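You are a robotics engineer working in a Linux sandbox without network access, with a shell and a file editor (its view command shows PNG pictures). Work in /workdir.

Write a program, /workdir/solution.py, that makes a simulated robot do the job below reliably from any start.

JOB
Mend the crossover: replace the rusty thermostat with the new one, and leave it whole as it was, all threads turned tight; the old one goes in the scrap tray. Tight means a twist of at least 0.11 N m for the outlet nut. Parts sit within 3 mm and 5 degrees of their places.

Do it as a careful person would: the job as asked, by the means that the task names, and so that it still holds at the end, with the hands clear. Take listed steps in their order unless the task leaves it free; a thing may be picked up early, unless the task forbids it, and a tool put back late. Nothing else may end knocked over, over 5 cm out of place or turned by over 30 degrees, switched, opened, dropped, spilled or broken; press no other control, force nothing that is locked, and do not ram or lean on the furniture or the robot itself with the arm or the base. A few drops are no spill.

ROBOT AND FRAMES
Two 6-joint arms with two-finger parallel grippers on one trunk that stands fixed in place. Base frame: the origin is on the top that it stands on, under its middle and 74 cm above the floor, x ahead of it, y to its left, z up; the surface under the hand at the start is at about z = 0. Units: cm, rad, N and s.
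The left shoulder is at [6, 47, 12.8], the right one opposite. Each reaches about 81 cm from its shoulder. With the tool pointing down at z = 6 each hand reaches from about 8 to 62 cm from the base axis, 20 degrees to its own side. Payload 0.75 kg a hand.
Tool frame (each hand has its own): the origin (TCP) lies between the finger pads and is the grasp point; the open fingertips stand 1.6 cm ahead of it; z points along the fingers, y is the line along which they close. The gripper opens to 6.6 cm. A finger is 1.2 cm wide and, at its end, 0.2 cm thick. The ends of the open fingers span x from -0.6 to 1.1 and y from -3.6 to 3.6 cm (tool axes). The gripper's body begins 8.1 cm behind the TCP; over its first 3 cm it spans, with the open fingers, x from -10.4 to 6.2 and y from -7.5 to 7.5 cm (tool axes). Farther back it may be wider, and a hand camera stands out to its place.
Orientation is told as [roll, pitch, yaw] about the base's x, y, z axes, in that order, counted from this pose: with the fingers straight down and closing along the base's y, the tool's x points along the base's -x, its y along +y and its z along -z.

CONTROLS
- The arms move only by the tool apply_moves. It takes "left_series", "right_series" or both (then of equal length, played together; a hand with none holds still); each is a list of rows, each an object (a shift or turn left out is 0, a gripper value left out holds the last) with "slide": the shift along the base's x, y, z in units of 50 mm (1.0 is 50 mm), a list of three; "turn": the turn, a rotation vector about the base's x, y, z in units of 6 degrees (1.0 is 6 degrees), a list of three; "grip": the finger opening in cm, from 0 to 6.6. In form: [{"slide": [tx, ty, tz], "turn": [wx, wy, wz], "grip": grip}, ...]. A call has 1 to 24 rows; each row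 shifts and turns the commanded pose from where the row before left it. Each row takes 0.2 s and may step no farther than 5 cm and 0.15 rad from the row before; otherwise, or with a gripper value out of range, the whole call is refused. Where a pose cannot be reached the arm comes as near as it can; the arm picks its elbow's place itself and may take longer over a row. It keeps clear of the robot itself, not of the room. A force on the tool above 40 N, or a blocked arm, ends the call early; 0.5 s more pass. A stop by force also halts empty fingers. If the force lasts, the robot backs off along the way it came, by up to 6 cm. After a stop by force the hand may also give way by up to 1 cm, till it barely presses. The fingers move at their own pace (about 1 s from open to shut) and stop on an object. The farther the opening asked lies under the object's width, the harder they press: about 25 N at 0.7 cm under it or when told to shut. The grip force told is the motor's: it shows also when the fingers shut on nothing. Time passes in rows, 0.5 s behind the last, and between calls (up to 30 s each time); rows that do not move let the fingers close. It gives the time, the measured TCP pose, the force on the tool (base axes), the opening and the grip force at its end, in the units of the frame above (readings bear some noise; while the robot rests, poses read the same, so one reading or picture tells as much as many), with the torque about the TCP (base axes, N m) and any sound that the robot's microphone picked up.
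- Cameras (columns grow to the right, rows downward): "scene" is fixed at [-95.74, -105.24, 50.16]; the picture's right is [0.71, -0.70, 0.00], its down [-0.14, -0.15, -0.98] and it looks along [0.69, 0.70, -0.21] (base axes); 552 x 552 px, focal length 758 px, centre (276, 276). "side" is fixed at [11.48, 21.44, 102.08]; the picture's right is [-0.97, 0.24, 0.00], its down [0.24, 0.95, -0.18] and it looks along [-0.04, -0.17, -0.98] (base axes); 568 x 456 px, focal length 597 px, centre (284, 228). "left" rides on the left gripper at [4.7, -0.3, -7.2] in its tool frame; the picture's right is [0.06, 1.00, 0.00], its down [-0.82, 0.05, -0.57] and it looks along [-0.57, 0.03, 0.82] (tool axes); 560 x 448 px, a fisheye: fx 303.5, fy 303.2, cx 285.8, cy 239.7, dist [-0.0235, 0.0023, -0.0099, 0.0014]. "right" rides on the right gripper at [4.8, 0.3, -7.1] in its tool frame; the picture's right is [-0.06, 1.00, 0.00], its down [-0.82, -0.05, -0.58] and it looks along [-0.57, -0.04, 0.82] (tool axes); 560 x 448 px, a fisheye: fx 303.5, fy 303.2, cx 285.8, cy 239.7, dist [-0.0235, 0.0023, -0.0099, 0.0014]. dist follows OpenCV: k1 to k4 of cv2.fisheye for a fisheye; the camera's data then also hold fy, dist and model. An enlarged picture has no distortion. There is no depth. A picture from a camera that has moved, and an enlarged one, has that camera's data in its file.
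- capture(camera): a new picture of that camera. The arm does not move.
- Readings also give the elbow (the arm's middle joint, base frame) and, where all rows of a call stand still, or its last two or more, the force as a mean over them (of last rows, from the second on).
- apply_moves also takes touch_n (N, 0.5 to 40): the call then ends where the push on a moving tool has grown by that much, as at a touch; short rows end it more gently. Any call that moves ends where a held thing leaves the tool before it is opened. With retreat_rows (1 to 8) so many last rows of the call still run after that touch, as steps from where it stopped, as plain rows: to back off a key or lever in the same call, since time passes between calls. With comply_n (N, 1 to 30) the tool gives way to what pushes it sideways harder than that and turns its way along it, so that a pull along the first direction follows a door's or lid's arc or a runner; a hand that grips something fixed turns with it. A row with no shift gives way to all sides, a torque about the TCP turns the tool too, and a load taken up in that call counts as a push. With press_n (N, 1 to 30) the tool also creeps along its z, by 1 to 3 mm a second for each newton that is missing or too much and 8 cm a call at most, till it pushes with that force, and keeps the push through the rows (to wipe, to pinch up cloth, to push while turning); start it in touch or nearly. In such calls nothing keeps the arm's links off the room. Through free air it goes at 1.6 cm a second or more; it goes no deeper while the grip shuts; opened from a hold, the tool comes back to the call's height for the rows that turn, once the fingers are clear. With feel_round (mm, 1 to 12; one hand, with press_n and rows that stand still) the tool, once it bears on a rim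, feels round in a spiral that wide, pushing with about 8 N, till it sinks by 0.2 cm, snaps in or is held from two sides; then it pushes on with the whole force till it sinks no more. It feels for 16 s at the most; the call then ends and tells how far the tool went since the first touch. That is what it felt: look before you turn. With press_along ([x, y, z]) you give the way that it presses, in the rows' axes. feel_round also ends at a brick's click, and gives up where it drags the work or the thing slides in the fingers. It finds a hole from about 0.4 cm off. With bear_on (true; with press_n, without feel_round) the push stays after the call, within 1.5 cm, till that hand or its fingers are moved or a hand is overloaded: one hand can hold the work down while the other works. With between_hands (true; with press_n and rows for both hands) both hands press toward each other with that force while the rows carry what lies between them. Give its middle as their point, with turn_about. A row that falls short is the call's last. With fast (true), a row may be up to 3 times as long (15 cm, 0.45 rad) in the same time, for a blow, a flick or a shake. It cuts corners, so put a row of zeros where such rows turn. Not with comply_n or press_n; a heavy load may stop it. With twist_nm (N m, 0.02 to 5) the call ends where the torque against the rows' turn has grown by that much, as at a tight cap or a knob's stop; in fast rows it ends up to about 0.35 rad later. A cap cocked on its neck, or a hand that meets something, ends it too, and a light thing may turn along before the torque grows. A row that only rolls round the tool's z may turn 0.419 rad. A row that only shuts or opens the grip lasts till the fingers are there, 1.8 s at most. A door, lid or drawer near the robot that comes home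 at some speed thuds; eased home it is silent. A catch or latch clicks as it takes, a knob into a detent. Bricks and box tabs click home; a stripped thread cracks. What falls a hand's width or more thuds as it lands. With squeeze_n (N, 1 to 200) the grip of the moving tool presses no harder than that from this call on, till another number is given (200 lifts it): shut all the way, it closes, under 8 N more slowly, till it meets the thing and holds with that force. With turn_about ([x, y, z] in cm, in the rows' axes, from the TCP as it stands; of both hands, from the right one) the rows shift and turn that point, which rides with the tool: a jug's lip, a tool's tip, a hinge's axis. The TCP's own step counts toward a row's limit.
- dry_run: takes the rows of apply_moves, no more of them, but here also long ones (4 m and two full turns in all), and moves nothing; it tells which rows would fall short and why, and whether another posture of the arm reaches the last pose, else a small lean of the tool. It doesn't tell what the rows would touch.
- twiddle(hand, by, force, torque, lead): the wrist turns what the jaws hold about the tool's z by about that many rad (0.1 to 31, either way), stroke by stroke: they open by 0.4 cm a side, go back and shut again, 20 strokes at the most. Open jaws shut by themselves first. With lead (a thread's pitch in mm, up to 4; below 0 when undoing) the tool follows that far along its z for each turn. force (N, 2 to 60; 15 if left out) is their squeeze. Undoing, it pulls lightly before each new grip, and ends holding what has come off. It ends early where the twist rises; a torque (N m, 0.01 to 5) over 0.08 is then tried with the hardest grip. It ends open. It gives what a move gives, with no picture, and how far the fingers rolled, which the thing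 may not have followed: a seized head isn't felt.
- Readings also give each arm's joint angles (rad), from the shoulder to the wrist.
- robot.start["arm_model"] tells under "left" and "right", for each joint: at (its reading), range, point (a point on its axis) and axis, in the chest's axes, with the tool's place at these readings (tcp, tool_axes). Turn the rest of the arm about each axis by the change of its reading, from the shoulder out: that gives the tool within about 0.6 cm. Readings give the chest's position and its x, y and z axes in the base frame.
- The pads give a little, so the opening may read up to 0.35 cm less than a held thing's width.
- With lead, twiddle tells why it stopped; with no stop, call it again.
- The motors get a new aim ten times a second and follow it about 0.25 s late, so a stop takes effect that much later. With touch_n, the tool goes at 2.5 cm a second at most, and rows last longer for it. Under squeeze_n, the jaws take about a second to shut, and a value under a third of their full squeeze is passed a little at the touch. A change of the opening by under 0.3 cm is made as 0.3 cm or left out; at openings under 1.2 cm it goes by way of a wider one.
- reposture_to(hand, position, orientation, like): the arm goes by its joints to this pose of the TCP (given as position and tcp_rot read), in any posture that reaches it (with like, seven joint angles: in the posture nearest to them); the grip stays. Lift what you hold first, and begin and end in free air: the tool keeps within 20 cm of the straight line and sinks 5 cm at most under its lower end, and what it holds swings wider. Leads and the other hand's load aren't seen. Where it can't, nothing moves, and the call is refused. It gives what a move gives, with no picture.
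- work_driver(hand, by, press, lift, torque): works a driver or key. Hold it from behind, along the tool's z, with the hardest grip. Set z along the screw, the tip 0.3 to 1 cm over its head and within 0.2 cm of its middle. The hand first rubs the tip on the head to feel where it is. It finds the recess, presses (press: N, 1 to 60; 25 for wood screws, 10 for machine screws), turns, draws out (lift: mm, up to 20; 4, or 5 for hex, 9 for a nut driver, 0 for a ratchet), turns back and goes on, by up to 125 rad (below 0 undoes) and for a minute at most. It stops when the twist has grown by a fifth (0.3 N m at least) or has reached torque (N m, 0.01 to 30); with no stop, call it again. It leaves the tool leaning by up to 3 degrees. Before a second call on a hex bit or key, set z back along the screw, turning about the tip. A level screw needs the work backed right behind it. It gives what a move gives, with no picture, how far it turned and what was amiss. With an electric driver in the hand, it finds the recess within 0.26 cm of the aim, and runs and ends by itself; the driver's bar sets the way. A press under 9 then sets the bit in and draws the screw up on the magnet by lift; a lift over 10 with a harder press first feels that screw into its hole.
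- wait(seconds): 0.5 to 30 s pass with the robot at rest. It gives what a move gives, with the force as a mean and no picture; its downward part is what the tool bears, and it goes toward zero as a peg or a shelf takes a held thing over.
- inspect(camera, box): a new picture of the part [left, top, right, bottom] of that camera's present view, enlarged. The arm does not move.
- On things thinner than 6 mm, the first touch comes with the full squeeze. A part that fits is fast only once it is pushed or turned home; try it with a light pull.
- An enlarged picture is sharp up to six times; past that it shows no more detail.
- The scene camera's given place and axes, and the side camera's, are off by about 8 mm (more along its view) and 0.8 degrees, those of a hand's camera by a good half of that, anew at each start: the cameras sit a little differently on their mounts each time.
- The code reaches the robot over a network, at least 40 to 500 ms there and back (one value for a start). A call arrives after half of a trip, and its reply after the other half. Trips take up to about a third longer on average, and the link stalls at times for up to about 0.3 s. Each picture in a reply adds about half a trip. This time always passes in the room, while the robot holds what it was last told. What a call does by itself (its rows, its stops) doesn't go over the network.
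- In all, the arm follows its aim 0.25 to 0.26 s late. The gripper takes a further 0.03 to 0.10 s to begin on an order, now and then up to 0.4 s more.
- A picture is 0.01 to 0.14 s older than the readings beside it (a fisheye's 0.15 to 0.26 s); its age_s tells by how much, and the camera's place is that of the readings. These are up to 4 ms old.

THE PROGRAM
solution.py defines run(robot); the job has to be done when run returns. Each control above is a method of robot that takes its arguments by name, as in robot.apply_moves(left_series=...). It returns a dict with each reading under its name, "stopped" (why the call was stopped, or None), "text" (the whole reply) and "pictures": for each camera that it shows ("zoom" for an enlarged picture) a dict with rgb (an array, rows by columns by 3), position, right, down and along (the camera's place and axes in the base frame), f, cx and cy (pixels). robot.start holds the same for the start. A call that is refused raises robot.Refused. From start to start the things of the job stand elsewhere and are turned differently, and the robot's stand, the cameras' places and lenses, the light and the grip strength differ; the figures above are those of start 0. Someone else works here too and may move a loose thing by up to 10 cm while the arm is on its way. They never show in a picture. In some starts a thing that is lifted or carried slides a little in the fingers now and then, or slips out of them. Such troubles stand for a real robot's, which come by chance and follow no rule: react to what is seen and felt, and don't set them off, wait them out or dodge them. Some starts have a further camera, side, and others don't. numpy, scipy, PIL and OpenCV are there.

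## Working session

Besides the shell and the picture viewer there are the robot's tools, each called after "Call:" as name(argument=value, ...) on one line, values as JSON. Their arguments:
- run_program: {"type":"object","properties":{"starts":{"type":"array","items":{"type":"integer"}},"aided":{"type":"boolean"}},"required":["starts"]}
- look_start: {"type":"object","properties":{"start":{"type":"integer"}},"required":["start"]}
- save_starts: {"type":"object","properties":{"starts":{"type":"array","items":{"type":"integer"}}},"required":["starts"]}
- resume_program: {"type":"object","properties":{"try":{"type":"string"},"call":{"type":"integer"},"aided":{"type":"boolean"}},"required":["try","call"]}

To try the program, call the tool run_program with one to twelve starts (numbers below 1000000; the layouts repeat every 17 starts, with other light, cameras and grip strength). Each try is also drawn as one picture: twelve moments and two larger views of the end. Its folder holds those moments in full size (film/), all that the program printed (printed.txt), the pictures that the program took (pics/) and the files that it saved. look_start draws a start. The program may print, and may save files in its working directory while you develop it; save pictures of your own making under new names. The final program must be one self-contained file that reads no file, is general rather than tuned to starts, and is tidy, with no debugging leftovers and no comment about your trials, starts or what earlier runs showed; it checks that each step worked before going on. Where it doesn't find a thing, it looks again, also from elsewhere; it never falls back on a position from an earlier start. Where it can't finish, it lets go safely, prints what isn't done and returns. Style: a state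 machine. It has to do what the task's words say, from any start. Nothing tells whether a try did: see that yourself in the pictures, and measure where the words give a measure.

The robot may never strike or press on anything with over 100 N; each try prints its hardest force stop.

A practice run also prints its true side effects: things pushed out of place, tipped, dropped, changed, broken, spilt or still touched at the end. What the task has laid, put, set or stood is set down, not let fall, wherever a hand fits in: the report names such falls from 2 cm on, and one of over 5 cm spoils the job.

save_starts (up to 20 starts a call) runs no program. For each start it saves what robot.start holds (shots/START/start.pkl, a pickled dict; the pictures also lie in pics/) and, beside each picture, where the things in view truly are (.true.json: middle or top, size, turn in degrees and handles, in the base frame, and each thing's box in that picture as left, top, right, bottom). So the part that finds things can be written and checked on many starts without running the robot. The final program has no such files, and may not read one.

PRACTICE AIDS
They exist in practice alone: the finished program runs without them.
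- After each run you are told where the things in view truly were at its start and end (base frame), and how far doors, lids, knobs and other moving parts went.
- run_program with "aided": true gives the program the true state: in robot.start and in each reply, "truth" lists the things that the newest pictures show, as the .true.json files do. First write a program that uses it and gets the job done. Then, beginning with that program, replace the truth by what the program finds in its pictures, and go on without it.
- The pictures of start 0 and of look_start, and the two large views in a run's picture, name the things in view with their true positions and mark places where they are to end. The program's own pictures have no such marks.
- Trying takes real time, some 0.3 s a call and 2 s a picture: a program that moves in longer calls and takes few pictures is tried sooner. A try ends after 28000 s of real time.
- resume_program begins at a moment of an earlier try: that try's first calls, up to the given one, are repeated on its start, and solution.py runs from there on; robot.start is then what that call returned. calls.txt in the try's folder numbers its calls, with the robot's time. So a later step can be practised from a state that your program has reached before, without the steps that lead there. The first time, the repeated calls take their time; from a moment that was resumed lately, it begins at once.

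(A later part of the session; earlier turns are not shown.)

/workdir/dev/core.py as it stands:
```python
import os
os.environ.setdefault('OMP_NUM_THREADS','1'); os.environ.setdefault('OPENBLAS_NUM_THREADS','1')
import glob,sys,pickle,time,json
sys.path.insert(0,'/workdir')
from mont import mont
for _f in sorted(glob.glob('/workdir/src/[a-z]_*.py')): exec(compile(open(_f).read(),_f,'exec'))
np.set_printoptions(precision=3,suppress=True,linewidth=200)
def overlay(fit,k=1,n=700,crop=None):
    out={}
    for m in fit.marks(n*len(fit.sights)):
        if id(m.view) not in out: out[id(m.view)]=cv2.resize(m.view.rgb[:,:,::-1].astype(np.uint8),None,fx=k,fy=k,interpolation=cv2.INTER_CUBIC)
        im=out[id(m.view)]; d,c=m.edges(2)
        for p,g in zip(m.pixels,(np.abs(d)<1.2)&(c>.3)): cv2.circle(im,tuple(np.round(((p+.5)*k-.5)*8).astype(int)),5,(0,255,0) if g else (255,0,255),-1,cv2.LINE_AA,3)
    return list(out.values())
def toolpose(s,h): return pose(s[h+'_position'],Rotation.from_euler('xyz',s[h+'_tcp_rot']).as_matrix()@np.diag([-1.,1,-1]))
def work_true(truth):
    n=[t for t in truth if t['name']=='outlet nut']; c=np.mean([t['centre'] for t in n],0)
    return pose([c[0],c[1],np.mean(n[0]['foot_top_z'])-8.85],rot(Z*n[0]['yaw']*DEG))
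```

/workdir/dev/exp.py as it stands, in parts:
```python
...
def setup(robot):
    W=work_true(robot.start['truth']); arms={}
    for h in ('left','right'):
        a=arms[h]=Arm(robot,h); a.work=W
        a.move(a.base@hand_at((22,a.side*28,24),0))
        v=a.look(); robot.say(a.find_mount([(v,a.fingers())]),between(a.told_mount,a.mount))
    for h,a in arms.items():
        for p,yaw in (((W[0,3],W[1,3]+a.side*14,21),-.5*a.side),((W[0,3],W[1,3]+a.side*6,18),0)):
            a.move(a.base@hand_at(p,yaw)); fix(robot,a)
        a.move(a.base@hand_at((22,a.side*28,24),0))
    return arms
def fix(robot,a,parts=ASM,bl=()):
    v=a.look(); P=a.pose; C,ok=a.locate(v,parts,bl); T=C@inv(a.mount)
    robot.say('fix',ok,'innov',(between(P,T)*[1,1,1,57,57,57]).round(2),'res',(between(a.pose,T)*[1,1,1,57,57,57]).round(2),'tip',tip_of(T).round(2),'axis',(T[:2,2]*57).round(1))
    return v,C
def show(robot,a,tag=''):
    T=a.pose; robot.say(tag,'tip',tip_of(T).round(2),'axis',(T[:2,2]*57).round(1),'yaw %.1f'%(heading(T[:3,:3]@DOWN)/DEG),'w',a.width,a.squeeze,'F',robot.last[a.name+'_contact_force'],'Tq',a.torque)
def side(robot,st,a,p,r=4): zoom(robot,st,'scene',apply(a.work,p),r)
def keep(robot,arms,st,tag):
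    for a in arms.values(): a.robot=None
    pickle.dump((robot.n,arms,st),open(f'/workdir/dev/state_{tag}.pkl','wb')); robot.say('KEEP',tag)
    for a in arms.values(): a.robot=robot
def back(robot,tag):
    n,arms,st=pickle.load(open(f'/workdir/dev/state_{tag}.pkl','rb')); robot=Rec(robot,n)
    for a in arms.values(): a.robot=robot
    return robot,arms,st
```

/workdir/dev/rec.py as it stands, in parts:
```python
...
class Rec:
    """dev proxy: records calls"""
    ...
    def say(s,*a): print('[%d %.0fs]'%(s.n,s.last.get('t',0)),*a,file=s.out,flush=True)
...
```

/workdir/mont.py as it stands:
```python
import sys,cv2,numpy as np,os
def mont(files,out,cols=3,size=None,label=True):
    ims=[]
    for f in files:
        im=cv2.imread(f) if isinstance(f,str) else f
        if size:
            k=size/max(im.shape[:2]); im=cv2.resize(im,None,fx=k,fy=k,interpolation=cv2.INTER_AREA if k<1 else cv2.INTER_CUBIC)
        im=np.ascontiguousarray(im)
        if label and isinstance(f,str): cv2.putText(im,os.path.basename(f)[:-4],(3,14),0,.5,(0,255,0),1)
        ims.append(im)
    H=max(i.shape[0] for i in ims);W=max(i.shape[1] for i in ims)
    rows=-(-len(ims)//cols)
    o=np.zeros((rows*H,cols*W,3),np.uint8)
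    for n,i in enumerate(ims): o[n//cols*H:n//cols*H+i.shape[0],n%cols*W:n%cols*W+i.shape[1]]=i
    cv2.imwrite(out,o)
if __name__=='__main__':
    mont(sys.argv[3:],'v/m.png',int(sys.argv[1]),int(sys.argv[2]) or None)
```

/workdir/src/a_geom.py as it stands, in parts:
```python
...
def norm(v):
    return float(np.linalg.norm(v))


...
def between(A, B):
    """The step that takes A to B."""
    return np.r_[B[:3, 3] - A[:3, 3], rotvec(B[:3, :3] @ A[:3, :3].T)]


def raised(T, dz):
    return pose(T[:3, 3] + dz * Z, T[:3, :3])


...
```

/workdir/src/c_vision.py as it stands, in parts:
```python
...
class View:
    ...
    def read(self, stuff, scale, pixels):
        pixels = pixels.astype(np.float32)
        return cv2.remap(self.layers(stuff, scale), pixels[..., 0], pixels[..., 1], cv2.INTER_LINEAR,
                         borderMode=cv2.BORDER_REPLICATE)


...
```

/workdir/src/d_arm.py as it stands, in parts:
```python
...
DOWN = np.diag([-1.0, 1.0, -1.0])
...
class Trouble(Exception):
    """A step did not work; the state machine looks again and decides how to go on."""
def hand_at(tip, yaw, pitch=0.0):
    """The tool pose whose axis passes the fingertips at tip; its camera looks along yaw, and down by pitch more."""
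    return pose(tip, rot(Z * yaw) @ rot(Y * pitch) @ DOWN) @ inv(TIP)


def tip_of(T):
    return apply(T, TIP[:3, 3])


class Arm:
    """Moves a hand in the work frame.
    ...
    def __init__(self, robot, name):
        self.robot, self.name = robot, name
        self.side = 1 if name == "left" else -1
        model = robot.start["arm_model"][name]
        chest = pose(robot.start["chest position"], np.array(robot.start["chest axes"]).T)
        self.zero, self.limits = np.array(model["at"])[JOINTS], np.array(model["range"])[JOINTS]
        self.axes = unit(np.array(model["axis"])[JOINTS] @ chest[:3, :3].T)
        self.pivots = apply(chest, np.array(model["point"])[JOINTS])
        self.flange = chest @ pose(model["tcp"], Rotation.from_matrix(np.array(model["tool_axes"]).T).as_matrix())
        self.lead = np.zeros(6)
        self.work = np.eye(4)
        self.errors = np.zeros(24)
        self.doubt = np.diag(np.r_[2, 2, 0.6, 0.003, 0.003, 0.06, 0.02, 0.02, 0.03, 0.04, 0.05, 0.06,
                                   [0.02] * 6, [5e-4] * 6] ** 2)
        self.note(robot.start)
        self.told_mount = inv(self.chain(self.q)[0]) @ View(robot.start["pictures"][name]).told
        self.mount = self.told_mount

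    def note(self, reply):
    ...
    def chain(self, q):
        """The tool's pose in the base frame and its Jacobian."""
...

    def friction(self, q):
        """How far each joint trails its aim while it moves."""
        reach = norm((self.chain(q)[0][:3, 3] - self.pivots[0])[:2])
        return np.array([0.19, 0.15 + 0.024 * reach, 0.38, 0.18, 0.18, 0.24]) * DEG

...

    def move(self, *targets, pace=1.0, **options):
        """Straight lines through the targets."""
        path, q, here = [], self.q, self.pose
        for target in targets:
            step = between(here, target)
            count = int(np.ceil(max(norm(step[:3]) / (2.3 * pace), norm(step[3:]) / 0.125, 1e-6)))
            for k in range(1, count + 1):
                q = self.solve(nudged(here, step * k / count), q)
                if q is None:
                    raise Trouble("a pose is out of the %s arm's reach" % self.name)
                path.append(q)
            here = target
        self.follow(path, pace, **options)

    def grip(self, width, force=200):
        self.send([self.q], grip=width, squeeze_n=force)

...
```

```bash
cd /workdir && cat runs/012_start*/dev.txt | cut -c1-200
```

```text
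[1 2s]  q [ 50.1 -19.4 108.8   0.   92.   50.1] dq [ -4.6 -54.7  74.9   0.  -19.6  -4.4] lead [-0.21 -1.47  0.13  0.04 -0.03 -0.25] F [5.6, -7.4, 5.5] [0.22, 0.23, 0.01]
[2 4s]  q [ 50.  -19.6 106.    0.   95.3  49.9] dq [-0.1 -0.2 -2.8  0.   3.3 -0.2] lead [-0.15 -1.04 -1.1   0.04  0.49 -0.08] F [0.4, -1.1, -6.7] [-0.22, -0.2, 0.03]
[3 5s]  q [ 49.9 -19.6 109.    0.   92.   49.8] dq [-0.1  0.   3.   0.  -3.3 -0.1] lead [-0.03 -1.29 -0.04  0.04 -0.03  0.04] F [6.4, -8.0, 5.8] [0.23, 0.23, 0.02]
[4 6s]  q [ 45.2 -23.9 112.3   0.   92.4  45.1] dq [-4.7 -4.3  3.3  0.   0.4 -4.7] lead [-0.24 -1.19 -0.04  0.03  0.44 -0.17] F [6.3, -8.2, 3.4] [-0.25, -0.26, 0.03]
[5 9s]  q [76.8 16.9 66.2  0.  97.4 76.6] dq [ 31.6  40.8 -46.1   0.    5.   31.5] lead [ 0.11  0.06 -1.22  0.05  0.68  0.24] F [-2.8, 15.0, -7.7] [-0.32, -0.03, -0.03]
[6 11s]  q [ 76.8  17.1  65.8   0.   97.6 106.7] dq [ 0.   0.2 -0.4  0.   0.2 30.1] lead [ 0.11 -0.12 -0.8   0.04  0.48  0.16] F [-2.0, 7.5, -2.8] [-0.04, -0.09, -0.1]
[7 12s]  q [ 76.8  17.1  65.7   0.   97.8 136.6] dq [ 0.   0.  -0.1  0.   0.2 29.9] lead [ 0.11 -0.13 -0.73  0.03  0.23  0.26] F [-1.2, 5.3, -1.7] [0.21, -0.01, -0.03]
[8 13s]  q [ 76.8  17.2  65.7   0.1  97.8 166.6] dq [ 0.   0.1  0.   0.1  0.  30. ] lead [ 0.12 -0.25 -0.72 -0.1   0.22  0.24] F [-2.1, 5.5, -1.7] [-0.03, -0.1, -0.02]
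[9 14s]  q [ 76.8  17.3  65.4   0.1  98.1 137.1] dq [  0.    0.1  -0.3   0.    0.3 -29.5] lead [ 0.11 -0.36 -0.38 -0.08 -0.05 -0.26] F [-3.8, 14.8, -7.6] [-0.29, -0.09, 0.03]
[10 15s]  q [ 76.8  17.3  65.3   0.1  98.2 107.4] dq [  0.    0.   -0.1   0.    0.1 -29.7] lead [ 0.11 -0.35 -0.34 -0.07 -0.15 -0.52] F [-1.6, 9.2, -3.7] [-0.22, -0.07, 0.04]
[11 17s]  q [76.8 17.3 65.3  0.1 98.2 77.2] dq [  0.    0.    0.    0.    0.  -30.2] lead [ 0.11 -0.34 -0.36 -0.07 -0.12 -0.33] F [-3.1, 14.4, -6.7] [-0.28, -0.1, 0.02]
[12 18s]  q [76.8 17.3 65.3  0.1 98.2 46.9] dq [  0.    0.    0.    0.    0.  -30.3] lead [ 0.11 -0.33 -0.37 -0.08 -0.09 -0.08] F [-1.1, 9.1, -3.7] [-0.19, -0.07, 0.04]
[13 19s]  q [76.8 17.3 65.3  0.1 98.2 17.1] dq [  0.    0.    0.    0.    0.  -29.9] lead [ 0.12 -0.32 -0.38 -0.1  -0.08 -0.22] F [-2.5, 8.0, -3.9] [-0.23, -0.1, 0.03]
[14 20s]  q [ 76.8  17.3  65.3   0.1  98.2 -12.7] dq [  0.    0.    0.    0.    0.  -29.8] lead [ 0.13 -0.32 -0.38 -0.12 -0.08 -0.42] F [-1.8, 8.8, -4.6] [-0.23, -0.01, 0.06]
[15 21s]  q [ 76.8  17.3  65.3   0.1  98.2 -42.6] dq [  0.    0.    0.    0.    0.  -29.9] lead [ 0.13 -0.33 -0.38 -0.14 -0.09 -0.51] F [-0.4, 5.0, -1.2] [0.0, 0.03, 0.03]
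[16 23s]  q [ 76.8  17.3  65.3   0.1  98.2 -72.9] dq [  0.    0.    0.    0.    0.  -30.3] lead [ 0.14 -0.34 -0.36 -0.15 -0.11 -0.26] F [-2.5, 9.8, -4.4] [-0.24, -0.02, 0.01]
[17 24s]  q [  76.8   17.4   65.2    0.1   98.2 -102.8] dq [  0.    0.1  -0.1   0.    0.  -29.9] lead [ 0.14 -0.47 -0.23 -0.15 -0.14 -0.35] F [-3.8, 15.0, -7.2] [-0.35, -0.04, 0.03]
[18 25s]  q [  76.8   17.4   65.2    0.1   98.1 -132.8] dq [  0.    0.    0.    0.   -0.1 -30. ] lead [ 0.13 -0.48 -0.21 -0.14 -0.05 -0.33] F [-2.6, 8.7, -4.0] [-0.21, -0.07, 0.01]
[19 26s]  q [  76.8   17.4   65.2    0.    98.1 -103.4] dq [ 0.   0.   0.  -0.1  0.  29.4] lead [ 0.14 -0.47 -0.23 -0.04 -0.03  0.28] F [1.1, -5.0, 5.1] [0.27, 0.12, -0.06]
[20 27s]  q [ 76.9  17.4  65.2   0.   98.2 -73.3] dq [ 0.1  0.   0.   0.   0.1 30.1] lead [ 0.02 -0.45 -0.25 -0.04 -0.11  0.14] F [0.7, 1.0, 1.8] [0.2, -0.04, 0.0]
[21 28s]  q [ 76.9  17.4  65.2   0.1  98.2 -43.3] dq [ 0.   0.   0.   0.1  0.  30. ] lead [ 0.02 -0.44 -0.26 -0.14 -0.09  0.17] F [-2.0, 6.7, -1.7] [-0.02, -0.1, -0.04]
[22 30s]  q [ 76.9  17.4  65.2  -0.1  98.2 -13.5] dq [ 0.   0.   0.  -0.2  0.  29.8] lead [ 0.01 -0.44 -0.27  0.11 -0.08  0.38] F [-1.7, 7.5, -3.3] [-0.18, -0.12, 0.0]
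[23 31s]  q [76.9 17.4 65.2  0.  98.2 16.4] dq [ 0.   0.   0.   0.1  0.  29.9] lead [ 0.01 -0.44 -0.27  0.02 -0.08  0.47] F [-2.6, 7.7, -3.5] [-0.09, -0.15, -0.04]
[24 32s]  q [76.9 17.4 65.3  0.2 97.9 46.5] dq [ 0.   0.   0.1  0.2 -0.3 30.1] lead [ 0.   -0.44 -0.37 -0.14  0.19  0.33] F [-2.4, 7.4, -3.4] [-0.33, -0.17, -0.03]
[25 33s]  q [76.9 17.4 65.3  0.1 98.  76.4] dq [ 0.   0.   0.  -0.1  0.1 29.9] lead [-0.   -0.45 -0.36 -0.07  0.11  0.47] F [-0.6, 1.7, 1.7] [0.25, 0.17, -0.05]
[26 35s] (0, 2, 0) q [76.5 15.1 71.1  0.1 96.4 76.5] dq [-0.4 -2.3  5.8  0.  -1.6  0.1] lead [-0.22 -2.48  0.12 -0.07 -0.23 -0.26] F [2.9, -16.7, 6.0] [0.29, 0.15, 0.02]
[27 36s] (0, -2, 0) q [76.8 17.2 65.6  0.1 97.9 76.8] dq [ 0.3  2.1 -5.5  0.   1.5  0.3] lead [ 0.11 -0.23 -0.65 -0.07  0.17  0.07] F [-3.0, 14.8, -7.1] [-0.35, 0.02, -0.05]
[28 38s] (0, 0, -3) q [76.8 17.2 71.5  0.1 92.4 76.9] dq [ 0.   0.   5.9  0.  -5.5  0.1] lead [ 0.11 -0.82  0.08 -0.07 -0.37 -0.05] F [1.8, -5.7, 5.3] [0.29, 0.15, -0.03]
[29 39s] (0, 0, 3) q [76.8 17.2 65.8  0.1 97.8 76.9] dq [ 0.   0.  -5.7  0.   5.4  0. ] lead [ 0.11 -0.23 -0.82 -0.07  0.28 -0.04] F [-3.9, 14.1, -7.6] [-0.35, 0.02, -0.04]
[30 40s] (2, 0, 0) q [74.7 18.2 64.1  0.1 98.5 74.8] dq [-2.1  1.  -1.7  0.   0.7 -2.1] lead [-0.33 -0.1  -0.88 -0.07  0.17 -0.48] F [-5.0, 13.8, -8.0] [-0.31, 0.0, 0.04]
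[31 42s] (-2, 0, 0) q [76.7 18.2 65.   0.1 98.3 76.8] dq [ 2.   0.   0.9  0.  -0.2  1.9] lead [ 0.17 -1.26 -0.02 -0.07 -0.23  0.07] F [2.6, -8.6, 6.0] [0.25, 0.15, -0.03]
[32 47s] wait q [76.7 18.2 65.   0.1 98.3 76.8] dq [0. 0. 0. 0. 0. 0.] lead [ 0.17 -1.26 -0.02 -0.07 -0.23  0.07] F [2.7, -9.2, 6.7] [0.28, 0.2, 0.0]
[1 2s]  q [ 50.2 -19.6 108.9   0.   92.   50.1] dq [ -1.7 -37.7  47.5   0.   -9.4  -1.7] lead [-0.36 -1.27 -0.02  0.04 -0.03 -0.3 ] F [5.4, -7.6, 5.9] [0.2, 0.22, -0.01]
[2 3s]  q [ 50.2 -19.7 105.9   0.   95.4  50.1] dq [ 0.  -0.1 -3.   0.   3.4  0. ] lead [-0.36 -0.91 -1.02  0.04  0.38 -0.3 ] F [-1.3, -0.3, -7.1] [-0.28, -0.14, 0.01]
[3 5s]  q [ 50.2 -19.7 108.8   0.   92.2  50.1] dq [ 0.   0.   2.9  0.  -3.2  0. ] lead [-0.36 -1.16  0.1   0.04 -0.2  -0.3 ] F [6.4, -7.4, 5.0] [0.17, 0.22, 0.04]
[4 6s]  q [ 45.4 -23.9 112.2   0.   92.4  45.4] dq [-4.8 -4.2  3.4  0.   0.2 -4.7] lead [-0.45 -1.17  0.04  0.04  0.44 -0.51] F [6.2, -8.1, 4.2] [-0.25, -0.11, 0.05]
[5 10s]  q [76.6 16.8 66.3  0.  97.7 76.5] dq [ 31.2  40.7 -45.9   0.    5.3  31.1] lead [ 0.27  0.16 -1.32  0.05  0.4   0.33] F [-2.7, 16.1, -8.3] [-0.27, -0.12, 0.0]
[6 11s]  q [ 76.7  17.1  65.8   0.2  97.7 106.5] dq [ 0.1  0.3 -0.5  0.2  0.  30. ] lead [ 0.16 -0.15 -0.78 -0.12  0.36  0.31] F [-1.8, 9.4, -5.8] [-0.24, -0.15, -0.01]
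[7 13s]  q [ 76.7  17.2  65.7   0.1  98.1 136.5] dq [ 0.   0.1 -0.1 -0.1  0.4 30. ] lead [ 0.17 -0.27 -0.7  -0.08 -0.06  0.35] F [-1.3, 11.4, -3.7] [0.16, 0.08, -0.01]
[8 14s]  q [ 76.8  17.2  65.7   0.   98.1 166.6] dq [ 0.1  0.   0.  -0.1  0.  30.1] lead [ 0.12 -0.28 -0.7   0.01 -0.08  0.22] F [-1.6, 10.0, -4.1] [0.14, 0.1, -0.08]
[9 16s]  q [ 76.9  17.2  65.7   0.   98.1 137.3] dq [  0.1   0.    0.    0.    0.  -29.3] lead [-0.   -0.27 -0.7   0.04 -0.06 -0.45] F [-1.0, 6.4, -1.1] [0.25, 0.13, 0.04]
[10 17s]  q [ 76.9  17.2  65.7   0.   98.1 107.3] dq [  0.   0.   0.   0.   0. -30.] lead [-0.01 -0.26 -0.72  0.05 -0.04 -0.49] F [-0.9, 5.6, -2.1] [0.24, 0.15, 0.08]
[11 18s]  q [76.9 17.4 65.6  0.1 98.  77.3] dq [  0.    0.2  -0.1   0.1  -0.1 -30. ] lead [-0.02 -0.47 -0.63 -0.07  0.11 -0.47] F [-1.3, 6.3, -2.1] [0.05, 0.09, 0.01]
[12 20s]  q [76.9 17.4 65.4 -0.1 98.2 47.1] dq [  0.    0.   -0.2  -0.2   0.2 -30.2] lead [-0.02 -0.45 -0.43  0.15 -0.09 -0.28] F [-0.4, 5.9, -1.9] [0.25, 0.14, 0.02]
[13 21s]  q [76.9 17.4 65.4  0.  98.2 17.1] dq [  0.    0.    0.    0.1   0.  -30. ] lead [-0.01 -0.44 -0.45  0.02 -0.07 -0.25] F [-1.6, 6.4, -2.7] [0.03, 0.03, -0.01]
[14 23s]  q [ 76.9  17.5  65.1   0.   98.5 -12.7] dq [  0.    0.1  -0.3   0.    0.3 -29.8] lead [ 0.   -0.49 -0.18 -0.01 -0.35 -0.45] F [-1.4, 6.9, -2.1] [0.16, 0.1, 0.05]
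[15 24s]  q [ 76.9  17.5  65.1  -0.1  98.3 -42.8] dq [  0.    0.    0.   -0.1  -0.2 -30.1] lead [ 0.01 -0.49 -0.17  0.09 -0.19 -0.36] F [-0.6, 1.6, 0.9] [0.24, 0.14, 0.05]
[16 26s]  q [ 76.9  17.5  65.1  -0.2  98.3 -72.7] dq [  0.    0.    0.   -0.1   0.  -29.9] lead [ 0.02 -0.5  -0.16  0.13 -0.22 -0.44] F [-2.1, 6.7, -3.0] [-0.06, -0.02, 0.04]
[17 27s]  q [  76.9   17.5   65.1   -0.2   98.3 -102.7] dq [  0.   0.   0.   0.   0. -30.] lead [ 0.03 -0.52 -0.13  0.13 -0.25 -0.47] F [-1.4, 6.7, -2.7] [-0.01, -0.02, 0.04]
[18 28s]  q [  76.9   17.5   65.1   -0.2   98.3 -132.7] dq [  0.   0.   0.   0.   0. -30.] lead [ 0.02 -0.54 -0.1   0.14 -0.28 -0.45] F [-1.4, 6.5, -1.8] [-0.05, -0.02, 0.04]
[19 30s]  q [  76.9   17.5   65.1   -0.1   98.1 -103.2] dq [ 0.   0.   0.   0.1 -0.2 29.5] lead [ 0.03 -0.52 -0.13  0.07 -0.02  0.04] F [-0.8, 1.6, 0.5] [-0.07, -0.07, -0.03]
[20 31s]  q [ 76.9  17.5  65.1   0.1  98.1 -73.8] dq [ 0.   0.   0.   0.2  0.  29.4] lead [ 0.02 -0.5  -0.16 -0.16  0.01  0.65] F [-2.0, 2.8, 1.2] [0.03, -0.03, -0.06]
[21 33s]  q [ 76.9  17.5  65.2  -0.1  98.  -43.2] dq [ 0.   0.   0.1 -0.2 -0.1 30.6] lead [ 0.01 -0.49 -0.29  0.09  0.15  0.04] F [0.3, -1.4, 2.1] [-0.18, -0.1, -0.01]
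[22 34s]  q [ 76.9  17.5  65.2   0.   98.1 -13.3] dq [ 0.   0.   0.   0.1  0.1 29.9] lead [ 0.   -0.49 -0.29 -0.01  0.05  0.13] F [-0.4, 6.5, -3.3] [-0.27, -0.02, -0.04]
[23 36s]  q [76.9 17.5 65.2  0.1 98.4 16.7] dq [ 0.   0.   0.   0.1  0.3 30. ] lead [-0.01 -0.49 -0.28 -0.1  -0.24  0.15] F [0.7, 1.9, -0.5] [0.2, 0.11, 0.02]
[24 37s]  q [77.  17.5 65.4  0.2 98.  46.6] dq [ 0.1  0.   0.2  0.1 -0.4 29.9] lead [-0.13 -0.51 -0.43 -0.13  0.14  0.24] F [-0.9, -0.8, 2.3] [0.08, -0.06, 0.0]
[25 38s]  q [77.  17.5 65.3  0.  98.1 76.6] dq [ 0.   0.  -0.1 -0.2  0.1 30. ] lead [-0.13 -0.53 -0.35  0.05 -0.01  0.22] F [1.5, 1.1, 2.6] [0.29, 0.11, -0.04]
[26 40s] (0, 2, 0) q [76.6 14.8 71.3  0.  96.2 76.3] dq [-0.4 -2.7  6.   0.  -1.9 -0.3] lead [-0.35 -2.15 -0.04  0.05 -0.06 -0.12] F [2.2, -16.2, 5.7] [0.22, 0.1, 0.02]
[27 42s] (0, -2, 0) q [76.9 17.  66.   0.  97.7 76.6] dq [ 0.3  2.2 -5.3  0.   1.5  0.3] lead [-0.02 -0.07 -1.03  0.05  0.4   0.22] F [-3.1, 15.3, -8.7] [-0.26, -0.06, -0.02]
[28 43s] (0, 0, -3) q [76.9 17.  71.6  0.  92.1 76.6] dq [ 0.   0.   5.6  0.  -5.6  0. ] lead [-0.02 -0.66 -0.02  0.05 -0.02  0.21] F [1.7, -5.2, 5.9] [0.25, 0.09, -0.02]
[29 45s] (0, 0, 3) q [76.9 17.1 65.9  0.  97.7 76.6] dq [ 0.   0.1 -5.7  0.   5.6  0. ] lead [-0.02 -0.13 -0.92  0.05  0.4   0.22] F [-3.2, 14.7, -8.1] [-0.29, -0.07, -0.03]
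[30 46s] (2, 0, 0) q [74.7 18.4 63.8  0.  98.5 74.4] dq [-2.2  1.3 -2.1  0.   0.8 -2.2] lead [-0.34 -0.29 -0.58  0.05  0.17 -0.11] F [-5.3, 15.6, -8.7] [-0.27, -0.08, 0.03]
[31 48s] (-2, 0, 0) q [76.8 18.4 64.9  0.  98.1 76.5] dq [ 2.1  0.   1.1  0.  -0.4  2.1] lead [ 0.1  -1.45  0.06  0.05 -0.01  0.33] F [3.8, -10.4, 6.1] [0.29, 0.08, -0.02]
[32 54s] wait q [76.8 18.4 64.9  0.  98.1 76.5] dq [0. 0. 0. 0. 0. 0.] lead [ 0.1  -1.45  0.06  0.05 -0.01  0.33] F [3.0, -11.7, 6.4] [0.31, 0.13, -0.04]
```

```bash
cd /workdir && python3 - <<'E'
import re
s=open('src/d_arm.py').read()
i=s.index('    def friction(self, q):'); j=s.index('    def move(self, *targets')
s=s[:i]+'''    def band(self, q):
        """How far each joint's aim leads its reading while that falls (first row) or rises (second row)."""
        reach = norm((self.chain(q)[0][:3, 3] - self.pivots[0])[:2])
        return self.trim + DEG * np.array([[-0.28, -0.049 * reach, -1.0, -0.16, -0.13, -0.3],
                                           [0.15, 0.8 - 0.018 * reach, 0.03, 0.22, 0.42, 0.25]])

    def anchor(self):
        """Gives the arm a known command: the pose at which it stands."""
        aim = self.q + self.band(self.q).mean(0)
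        T = self.chain(aim)[0]
        self.note(self.robot.reposture_to(hand=self.name, position=T[:3, 3].tolist(), like=np.insert(aim, 2, 0).tolist(),
                                          orientation=Rotation.from_matrix(T[:3, :3] @ DOWN).as_euler("xyz").tolist()))
        self.aim, self.anchored = aim, True

    def send(self, aims, grip=None, **options):
        """Plays joint aims, one for each row."""
        poses = [self.chain(q)[0] for q in [self.aim] + aims]
        steps = [between(a, b) for a, b in zip(poses, poses[1:])]
        rows = [{"slide": (s[:3] / 5).round(5).tolist(), "turn": (s[3:] / (6 * DEG)).round(5).tolist()} for s in steps]
        if grip is not None:
            rows[0]["grip"] = float(grip)
        for first in range(0, len(rows), 24):
            self.note(self.robot.apply_moves(**{self.name + "_series": rows[first:first + 24]}, **options))
            if self.stopped:
                self.aim, self.anchored = self.q, False
                raise Trouble(self.stopped)
        self.aim = aims[-1]

    def follow(self, path, pace=1.0, **options):
        """Takes the joints through the readings in path. Each gets its slack taken up first, and is eased at the end."""
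        aims, here, way = [self.aim], self.q, np.zeros(6)

        def aim_at(q, way):
            low, high = self.band(q)
            aim = q + low + (high - low) * (way + 1) / 2
            turn, step = np.abs(aim - aims[-1]), between(self.chain(aims[-1])[0], self.chain(aim)[0])
            rows = max(norm(step[:3]) / (2.6 * pace), turn[:3].max() / 0.075, norm(step[3:]) / 0.14, 1)
            aims.extend(np.linspace(aims[-1], aim, int(np.ceil(rows)) + 1)[1:])

        for q in path:
            moves = np.abs(q - here) > 0.0012
            new_way = np.where(moves, np.sign(q - here), way)
            if (new_way != way)[1:3].any():
                aim_at(here, new_way)
            here, way = np.where(moves, q, here), new_way
            aim_at(here, way)
        aim_at(here, way)
        aim_at(here, 0)
        before = self.q
        self.send(aims[1:], **options)
        self.last = (here, way, self.q - before)

    def roll(self, angle, step=0.4, **options):
        """Turns the hand about its own axis, to the left as seen from above."""
        turn = np.eye(6)[5] * self.side * angle
        self.send(list(np.linspace(self.aim, self.aim + turn, int(np.ceil(abs(angle) / step)) + 1)[1:]), **options)

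'''+s[j:]
s=s.replace("        self.lead = np.zeros(6)\n","        self.trim = np.zeros((2, 6))\n").replace("self.send([self.q], grip","self.send([self.aim], grip")
s=s.replace("        self.note(robot.start)\n","        self.note(robot.start)\n        self.aim, self.anchored = self.q, False\n")
open('src/d_arm.py','w').write(s)
s=open('dev/exp.py').read()
s=s.replace("a.work=W\n","a.work=W; a.anchor()\n").replace("'Tq',a.torque)","'Tq',a.torque,'lead',((a.aim-a.q)/DEG).round(1))")
s+='''def nuts(robot,w='nut'): robot.say([(x['name'][:3],x['centre'],x['yaw'],x['tilt']) for x in robot.last['truth'] if w in x['name']])
_f=Arm.follow
def _follow(a,*k,**o):
    _f(a,*k,**o)
    with open('/workdir/dev/follow.log','a') as f: print(json.dumps([os.path.basename(os.getcwd()),a.name,a.q.tolist(),a.band(a.last[0]).tolist()]+[x.tolist() for x in a.last]),file=f)
Arm.follow=_follow
'''
open('dev/exp.py','w').write(s)
E
cat > solution.py <<'E'
import sys; sys.path.insert(0,'/workdir/dev')
from exp import *
def run(robot):
    st=robot.start; robot=Rec(robot); arms=setup(robot); a=arms['left']; sx=-5.6; yaw=90*DEG
    a.move(hand_at((sx,0,17),yaw),grip=2.3); fix(robot,a)
    yaw=120*DEG
    for z in (11,9.8):
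        a.move(hand_at((sx,0,z),yaw),pace=.5); fix(robot,a)
    a.move(hand_at((sx,0,8.7),yaw),pace=.2); fix(robot,a); show(robot,a)
    keep(robot,arms,st,'nut')
    for i in range(8):
        a.roll(-30*DEG); show(robot,a)
    fix(robot,a); side(robot,st,a,(sx+2,0,12),7)
    for k in range(3):
        a.grip(0,30); show(robot,a,'grip')
        if k==0:
            for i in range(6):
                a.roll(3*DEG); show(robot,a)
            a.roll(222*DEG)
        else: a.roll(240*DEG)
        show(robot,a); fix(robot,a); nuts(robot)
        a.grip(2.3); show(robot,a,'open')
        a.roll(-240*DEG); show(robot,a); side(robot,st,a,(sx,0,9.5),2.5); nuts(robot)
    keep(robot,arms,st,'nut2')
E
```

```text
(no output)
```

Call:
run_program(starts=[15], aided=true)

```text
start 15: the program ran to its end; ended at 84 s after 59 calls; force stops 0; side effects: none; picture: runs/013_start15/film.png
truly, at the start (base frame, cm): new thermostat middle [25.2, -21.7, 2.0], turned -10.0 degrees; water outlet middle [17.6, -3.8, 10.9], turned -86.0 degrees; outlet nut middle [16.6, 1.8, 8.4], turned -86.0 degrees; outlet nut middle [17.4, -9.4, 8.4], turned -86.0 degrees; scrap top [11.4, 24.9, 0.0], turned -86.0 degrees; thermostat leaflet middle [45.2, -5.2, 12.8], turned -78.0 degrees; thermostat holder middle [14.4, -31.1, 1.2], turned -86.0 degrees; scrap tray middle [11.4, 24.9, 1.3], turned -86.0 degrees
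truly, at the end (base frame, cm): new thermostat middle [25.2, -21.7, 2.0], turned -10.0 degrees; water outlet middle [17.6, -3.8, 10.9], turned -86.0 degrees; outlet nut middle [16.6, 1.8, 8.6], turned -92.0 degrees; outlet nut middle [17.4, -9.4, 8.4], turned -86.0 degrees; scrap top [11.4, 24.9, 0.0], turned -86.0 degrees; thermostat holder middle [14.4, -31.1, 1.2], turned -86.0 degrees; scrap tray middle [11.4, 24.9, 1.3], turned -86.0 degrees; thermostat leaflet middle [45.2, -5.2, 12.8], turned -78.0 degrees
```

```bash
cd /workdir && cat runs/013_start*/dev.txt | cut -c1-220; python3 mont.py 4 380 $(ls runs/013_start15/pics/*.png | tail -8)
```

```text
[4 7s] True [ 0.083 -0.106  0.346  0.001 -0.003  0.004]
[7 11s] True [-0.213  0.164 -0.053  0.003  0.001 -0.   ]
[9 15s] fix True innov [ 0.06 -0.25  0.14 -0.14 -0.85  0.19] res [-0. -0. -0. -0. -0. -0.] tip [-14.02   0.82  21.62] axis [ 0.9 -0.2]
[11 18s] fix True innov [ 0.02  0.04 -0.09  0.    0.03 -0.03] res [ 0.   -0.   -0.    0.   -0.01 -0.01] tip [-6.2   0.27 18.48] axis [-0.1 -0. ]
[14 25s] fix True innov [-1.11 -0.47 -0.17  1.8   1.75 -1.36] res [-0.01 -0.01 -0.02 -0.    0.01 -0.02] tip [12.81 -1.38 21.29] axis [-1.6  1.8]
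[16 28s] fix True innov [ 0.07 -0.12 -0.07 -0.14  0.16 -0.02] res [ 0.01  0.01  0.   -0.05  0.04  0.  ] tip [ 5.6  -1.45 18.14] axis [-0.2 -0.1]
[19 36s] fix True innov [ 0.01  0.02  0.    0.05 -0.05 -0.02] res [-0.   -0.   -0.    0.02 -0.01 -0.01] tip [-5.58  0.03 17.1 ] axis [ 0.2 -0. ]
[21 39s] fix True innov [ 0.01  0.02  0.04  0.08 -0.06 -0.09] res [-0.    0.    0.    0.03 -0.   -0.02] tip [-5.52  0.1  10.95] axis [0.  0.1]
[23 41s] fix True innov [ 0.03 -0.05 -0.01  0.04 -0.07 -0.  ] res [ 0.   -0.01 -0.    0.02 -0.03  0.02] tip [-5.61 -0.07  9.73] axis [-0.2  0.1]
[25 44s] fix True innov [-0.06  0.06 -0.04 -0.01  0.04  0.12] res [-0.01  0.02 -0.   -0.04 -0.04  0.08] tip [-5.59 -0.03  8.64] axis [-0.  -0.1]
[25 44s]  tip [-5.58 -0.05  8.64] axis [-0.1 -0. ] yaw 120.1 w 2.32 0.1 F [2.3, -8.2, 1.6] Tq [0.33 0.1  0.  ] lead [-0.2 -1.3 -0.3 -0.   0.1 -0.1]
[25 44s] KEEP nut
[26 45s]  tip [-5.53 -0.06  8.64] axis [ 0.1 -0.1] yaw 90.5 w 2.32 0.0 F [1.0, -3.8, -0.2] Tq [-0.18 -0.11 -0.05] lead [-0.2 -1.3 -0.3 -0.1  0.2 -0.6]
[27 46s]  tip [-5.6   0.07  8.59] axis [ 0.  -0.2] yaw 60.8 w 2.32 0.1 F [1.1, -6.0, 0.1] Tq [0.16 0.04 0.05] lead [ 0.1 -1.3 -0.4 -0.2  0.2 -0.5]
[28 47s]  tip [-5.6   0.07  8.59] axis [ 0.  -0.2] yaw 30.8 w 2.32 0.0 F [2.2, -7.6, 1.0] Tq [0.25 0.09 0.05] lead [ 0.1 -1.3 -0.4 -0.2  0.2 -0.5]
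[29 48s]  tip [-5.59  0.07  8.59] axis [ 0.  -0.3] yaw 0.6 w 2.32 0.0 F [0.8, -7.5, 0.6] Tq [0.22 0.07 0.03] lead [ 0.1 -1.3 -0.4 -0.2  0.2 -0.4]
[30 49s]  tip [-5.59  0.06  8.59] axis [ 0.  -0.3] yaw -29.1 w 2.32 0.0 F [1.3, -7.5, 0.8] Tq [0.22 0.08 0.05] lead [ 0.1 -1.3 -0.4 -0.2  0.2 -0.6]
[31 50s]  tip [-5.6   0.06  8.59] axis [ 0.  -0.3] yaw -59.2 w 2.32 0.0 F [2.5, -7.3, -0.3] Tq [0.24 0.09 0.01] lead [ 0.1 -1.3 -0.4 -0.2  0.2 -0.6]
[32 51s]  tip [-5.6   0.06  8.6 ] axis [ 0.  -0.3] yaw -89.1 w 2.32 0.0 F [1.4, -6.6, 0.9] Tq [0.21 0.11 0.05] lead [ 0.1 -1.3 -0.4 -0.2  0.2 -0.6]
[33 52s]  tip [-5.6   0.06  8.6 ] axis [-0.  -0.3] yaw -119.3 w 2.32 0.0 F [1.1, -6.1, 0.8] Tq [0.16 0.08 0.03] lead [ 0.1 -1.3 -0.4 -0.2  0.2 -0.4]
[34 52s] fix True innov [ 0.01 -0.09 -0.01 -0.02  0.54 -0.34] res [ 0.01 -0.02 -0.01  0.02  0.36 -0.08] tip [-5.61 -0.03  8.59] axis [-0.6 -0.3]
[36 54s] grip tip [-5.62  0.03  8.6 ] axis [-0.2 -0.2] yaw -119.8 w 1.38 32.8 F [1.7, -5.2, 1.3] Tq [0.08 0.09 0.02] lead [ 0.1 -1.3 -0.4 -0.1  0.2 -0.2]
[37 55s]  tip [-5.62  0.03  8.59] axis [-0.2 -0.2] yaw -117.8 w 1.38 33.2 F [0.5, -6.0, -0.3] Tq [ 0.12  0.1  -0.1 ] lead [ 0.1 -1.3 -0.4 -0.1  0.2  0.8]
[38 56s]  tip [-5.61  0.03  8.59] axis [-0.2 -0.2] yaw -114.4 w 1.38 33.2 F [1.0, -6.7, 1.0] Tq [ 0.23  0.03 -0.04] lead [ 0.1 -1.3 -0.4 -0.1  0.2  0.4]
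[39 57s]  tip [-5.61 -0.01  8.59] axis [-0.2 -0.3] yaw -111.4 w 1.38 33.2 F [1.5, -7.4, 1.9] Tq [ 0.24  0.07 -0.06] lead [ 0.1 -1.3 -0.4 -0.2  0.2  0.4]
[40 57s]  tip [-5.61 -0.01  8.59] axis [-0.2 -0.3] yaw -108.4 w 1.38 33.3 F [1.0, -6.9, 2.0] Tq [ 0.19  0.11 -0.05] lead [ 0.1 -1.3 -0.4 -0.2  0.2  0.4]
[41 58s]  tip [-5.61 -0.01  8.59] axis [-0.2 -0.3] yaw -105.6 w 1.38 33.6 F [1.2, -6.9, 3.1] Tq [ 0.24  0.11 -0.06] lead [ 0.1 -1.3 -0.4 -0.2  0.2  0.6]
[42 59s]  tip [-5.61 -0.01  8.59] axis [-0.2 -0.3] yaw -102.6 w 1.38 33.2 F [1.6, -6.0, 2.3] Tq [ 0.19  0.09 -0.04] lead [ 0.1 -1.3 -0.4 -0.2  0.2  0.6]
[43 62s]  tip [-5.6   0.01  8.69] axis [-0.1 -0.1] yaw 119.2 w 1.38 33.5 F [-0.3, -4.4, 4.5] Tq [-0.21 -0.06 -0.06] lead [-0.1 -1.2 -0.4 -0.   0.2  0.7]
[44 62s] fix True innov [-0.02  0.01 -0.04  0.   -0.12  0.61] res [-0.01  0.   -0.01  0.   -0.12  0.02] tip [-5.61  0.02  8.65] axis [ 0.  -0.1]
[44 62s] [('out', [16.6, 1.8, 8.5], 153.0, 0), ('out', [17.4, -9.4, 8.4], -86.0, 0)]
[45 64s] open tip [-5.63  0.02  8.66] axis [-0.2 -0.1] yaw 120.2 w 2.28 0.0 F [-2.4, 7.0, -2.8] Tq [-0.3   0.    0.04] lead [-0.1 -1.2 -0.4 -0.   0.1  0.3]
[46 67s]  tip [-5.7  -0.01  8.67] axis [-0.4 -0.2] yaw -119.1 w 2.28 0.1 F [-0.8, 0.8, -2.2] Tq [ 0.02 -0.04  0.01] lead [-0.1 -1.2 -0.4 -0.  -0.1 -0.4]
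[47 67s] [('out', [16.6, 1.8, 8.5], 153.0, 0), ('out', [17.4, -9.4, 8.4], -86.0, 0)]
[48 68s] grip tip [-5.65 -0.02  8.67] axis [-0.2 -0.2] yaw -119.2 w 1.38 32.7 F [-0.6, 2.3, -1.1] Tq [-0.28  0.01  0.02] lead [-0.1 -1.2 -0.4 -0.1  0.1 -0.3]
[49 71s]  tip [-5.61  0.11  8.73] axis [-0.1 -0.1] yaw 120.0 w 1.38 33.2 F [0.8, -5.6, 4.9] Tq [-0.28 -0.01 -0.05] lead [ 0.1 -1.2 -0.3 -0.   0.1  0.6]
[50 71s] fix True innov [-0.03 -0.04  0.    0.03 -0.05  0.09] res [-0.01 -0.01  0.01  0.04 -0.07  0.  ] tip [-5.64  0.07  8.73] axis [-0.1 -0. ]
[50 71s] [('out', [16.6, 1.8, 8.6], 31.0, 0), ('out', [17.4, -9.4, 8.4], -86.0, 0)]
[51 73s] open tip [-5.66  0.07  8.72] axis [-0.2 -0.1] yaw 120.6 w 2.28 0.0 F [-1.5, 6.2, -3.0] Tq [-0.35  0.02  0.03] lead [ 0.1 -1.2 -0.3 -0.  -0.1  0.1]
[52 76s]  tip [-5.62  0.07  8.73] axis [-0.1 -0.1] yaw -118.6 w 2.28 0.1 F [-1.5, 4.5, -3.2] Tq [-0.27 -0.19 -0.03] lead [ 0.1 -1.2 -0.3 -0.   0.1 -0.7]
[53 76s] [('out', [16.6, 1.8, 8.6], 31.0, 0), ('out', [17.4, -9.4, 8.4], -86.0, 0)]
[54 77s] grip tip [-5.58 -0.03  8.73] axis [-0.1 -0.2] yaw -119.2 w 1.38 32.9 F [1.0, -4.2, 0.4] Tq [0.08 0.11 0.07] lead [-0.1 -1.2 -0.3 -0.1  0.1 -0.2]
[55 79s]  tip [-5.58 -0.01  8.77] axis [-0.  -0.1] yaw 119.6 w 1.38 33.3 F [-0.4, 0.7, 2.5] Tq [-0.16 -0.2  -0.05] lead [-0.1 -1.1 -0.3 -0.1  0.1  1. ]
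[56 79s] fix True innov [-0.02  0.01  0.03 -0.   -0.1  -0.02] res [-0.02  0.    0.02 -0.   -0.09 -0.03] tip [-5.59 -0.    8.8 ] axis [ 0.1 -0.1]
[56 79s] [('out', [16.6, 1.8, 8.6], -92.0, 0), ('out', [17.4, -9.4, 8.4], -86.0, 0)]
[57 81s] open tip [-5.68 -0.02  8.78] axis [-0.3 -0.1] yaw 120.5 w 2.26 0.2 F [-2.1, 8.6, -3.0] Tq [-0.35 -0.02  0.01] lead [-0.1 -1.1 -0.3 -0.1 -0.2  0.1]
[58 84s]  tip [-5.67  0.12  8.79] axis [-0.2 -0. ] yaw -118.8 w 2.26 0.0 F [-0.8, 6.8, -3.1] Tq [-0.33  0.    0.  ] lead [ 0.1 -1.1 -0.3  0.1 -0.1 -0.6]
[59 84s] [('out', [16.6, 1.8, 8.6], -92.0, 0), ('out', [17.4, -9.4, 8.4], -86.0, 0)]
[59 84s] KEEP nut2
```

View /workdir/v/m.png

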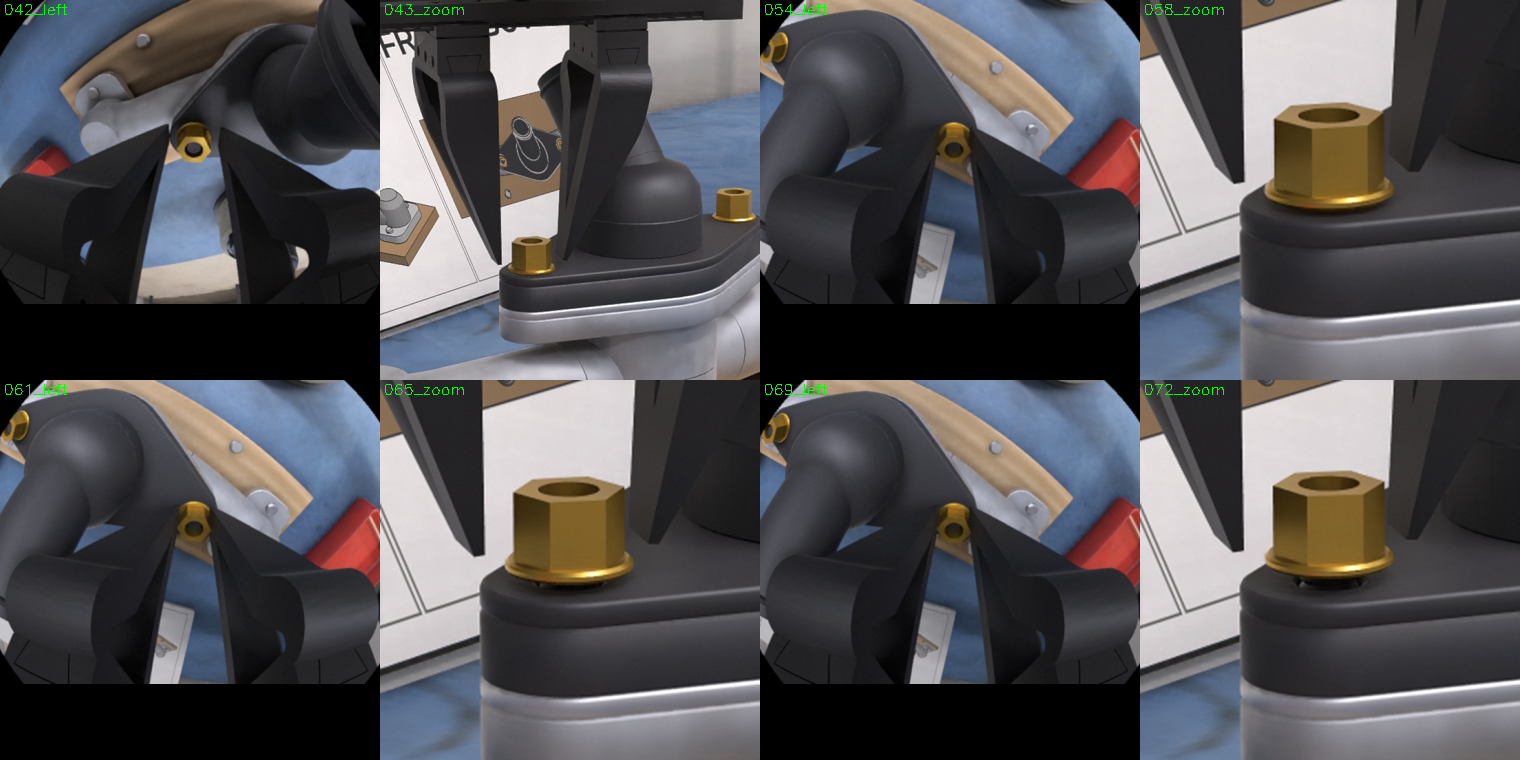

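```bash
cd /workdir && cat > solution.py <<'E'
import sys; sys.path.insert(0,'/workdir/dev')
from exp import *
def run(robot):
    robot,arms,st=back(robot,'nut2'); a=arms['left']; sx=-5.6
    for k in range(14):
        a.grip(0,200); a.roll(242*DEG); z=tip_of(a.pose)[2]; show(robot,a,'rolled')
        a.move(raised(a.pose,.4)); show(robot,a,'pulled'); side(robot,st,a,(sx,0,9.5),2.5); nuts(robot)
        if tip_of(a.pose)[2]-z>.25: break
        a.move(hand_at((sx,0,z),120*DEG),grip=2.3)
        a.roll(-241*DEG)
    keep(robot,arms,st,'free')
    a.move(raised(a.pose,1.5)); fix(robot,a); side(robot,st,a,(sx,0,9.5),2.5); nuts(robot)
    keep(robot,arms,st,'free2')
E
```

```text
(no output)
```

Call:
resume_program(try="013_start15", call=59, aided=true)

```text
start 15: the program ran to its end; ended at 148 s after 43 calls; force stops 0; side effects: ts nut is still touched; picture: runs/014_start15/film.png
truly, at the start (base frame, cm): new thermostat middle [25.2, -21.7, 2.0], turned -10.0 degrees; water outlet middle [17.6, -3.8, 10.9], turned -86.0 degrees; outlet nut middle [16.6, 1.8, 8.4], turned -86.0 degrees; outlet nut middle [17.4, -9.4, 8.4], turned -86.0 degrees; scrap top [11.4, 24.9, 0.0], turned -86.0 degrees; thermostat leaflet middle [45.2, -5.2, 12.8], turned -78.0 degrees; thermostat holder middle [14.4, -31.1, 1.2], turned -86.0 degrees; scrap tray middle [11.4, 24.9, 1.3], turned -86.0 degrees
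truly, at the end (base frame, cm): new thermostat middle [25.2, -21.7, 2.0], turned -10.0 degrees; water outlet middle [17.6, -3.8, 10.9], turned -86.0 degrees; outlet nut middle [16.7, 1.9, 10.7], turned 124.0 degrees; outlet nut middle [17.4, -9.4, 8.4], turned -86.0 degrees; scrap top [11.4, 24.9, 0.0], turned -86.0 degrees; thermostat holder middle [14.4, -31.1, 1.2], turned -86.0 degrees; scrap tray middle [11.4, 24.9, 1.3], turned -86.0 degrees; thermostat leaflet middle [45.2, -5.2, 12.8], turned -78.0 degrees
```

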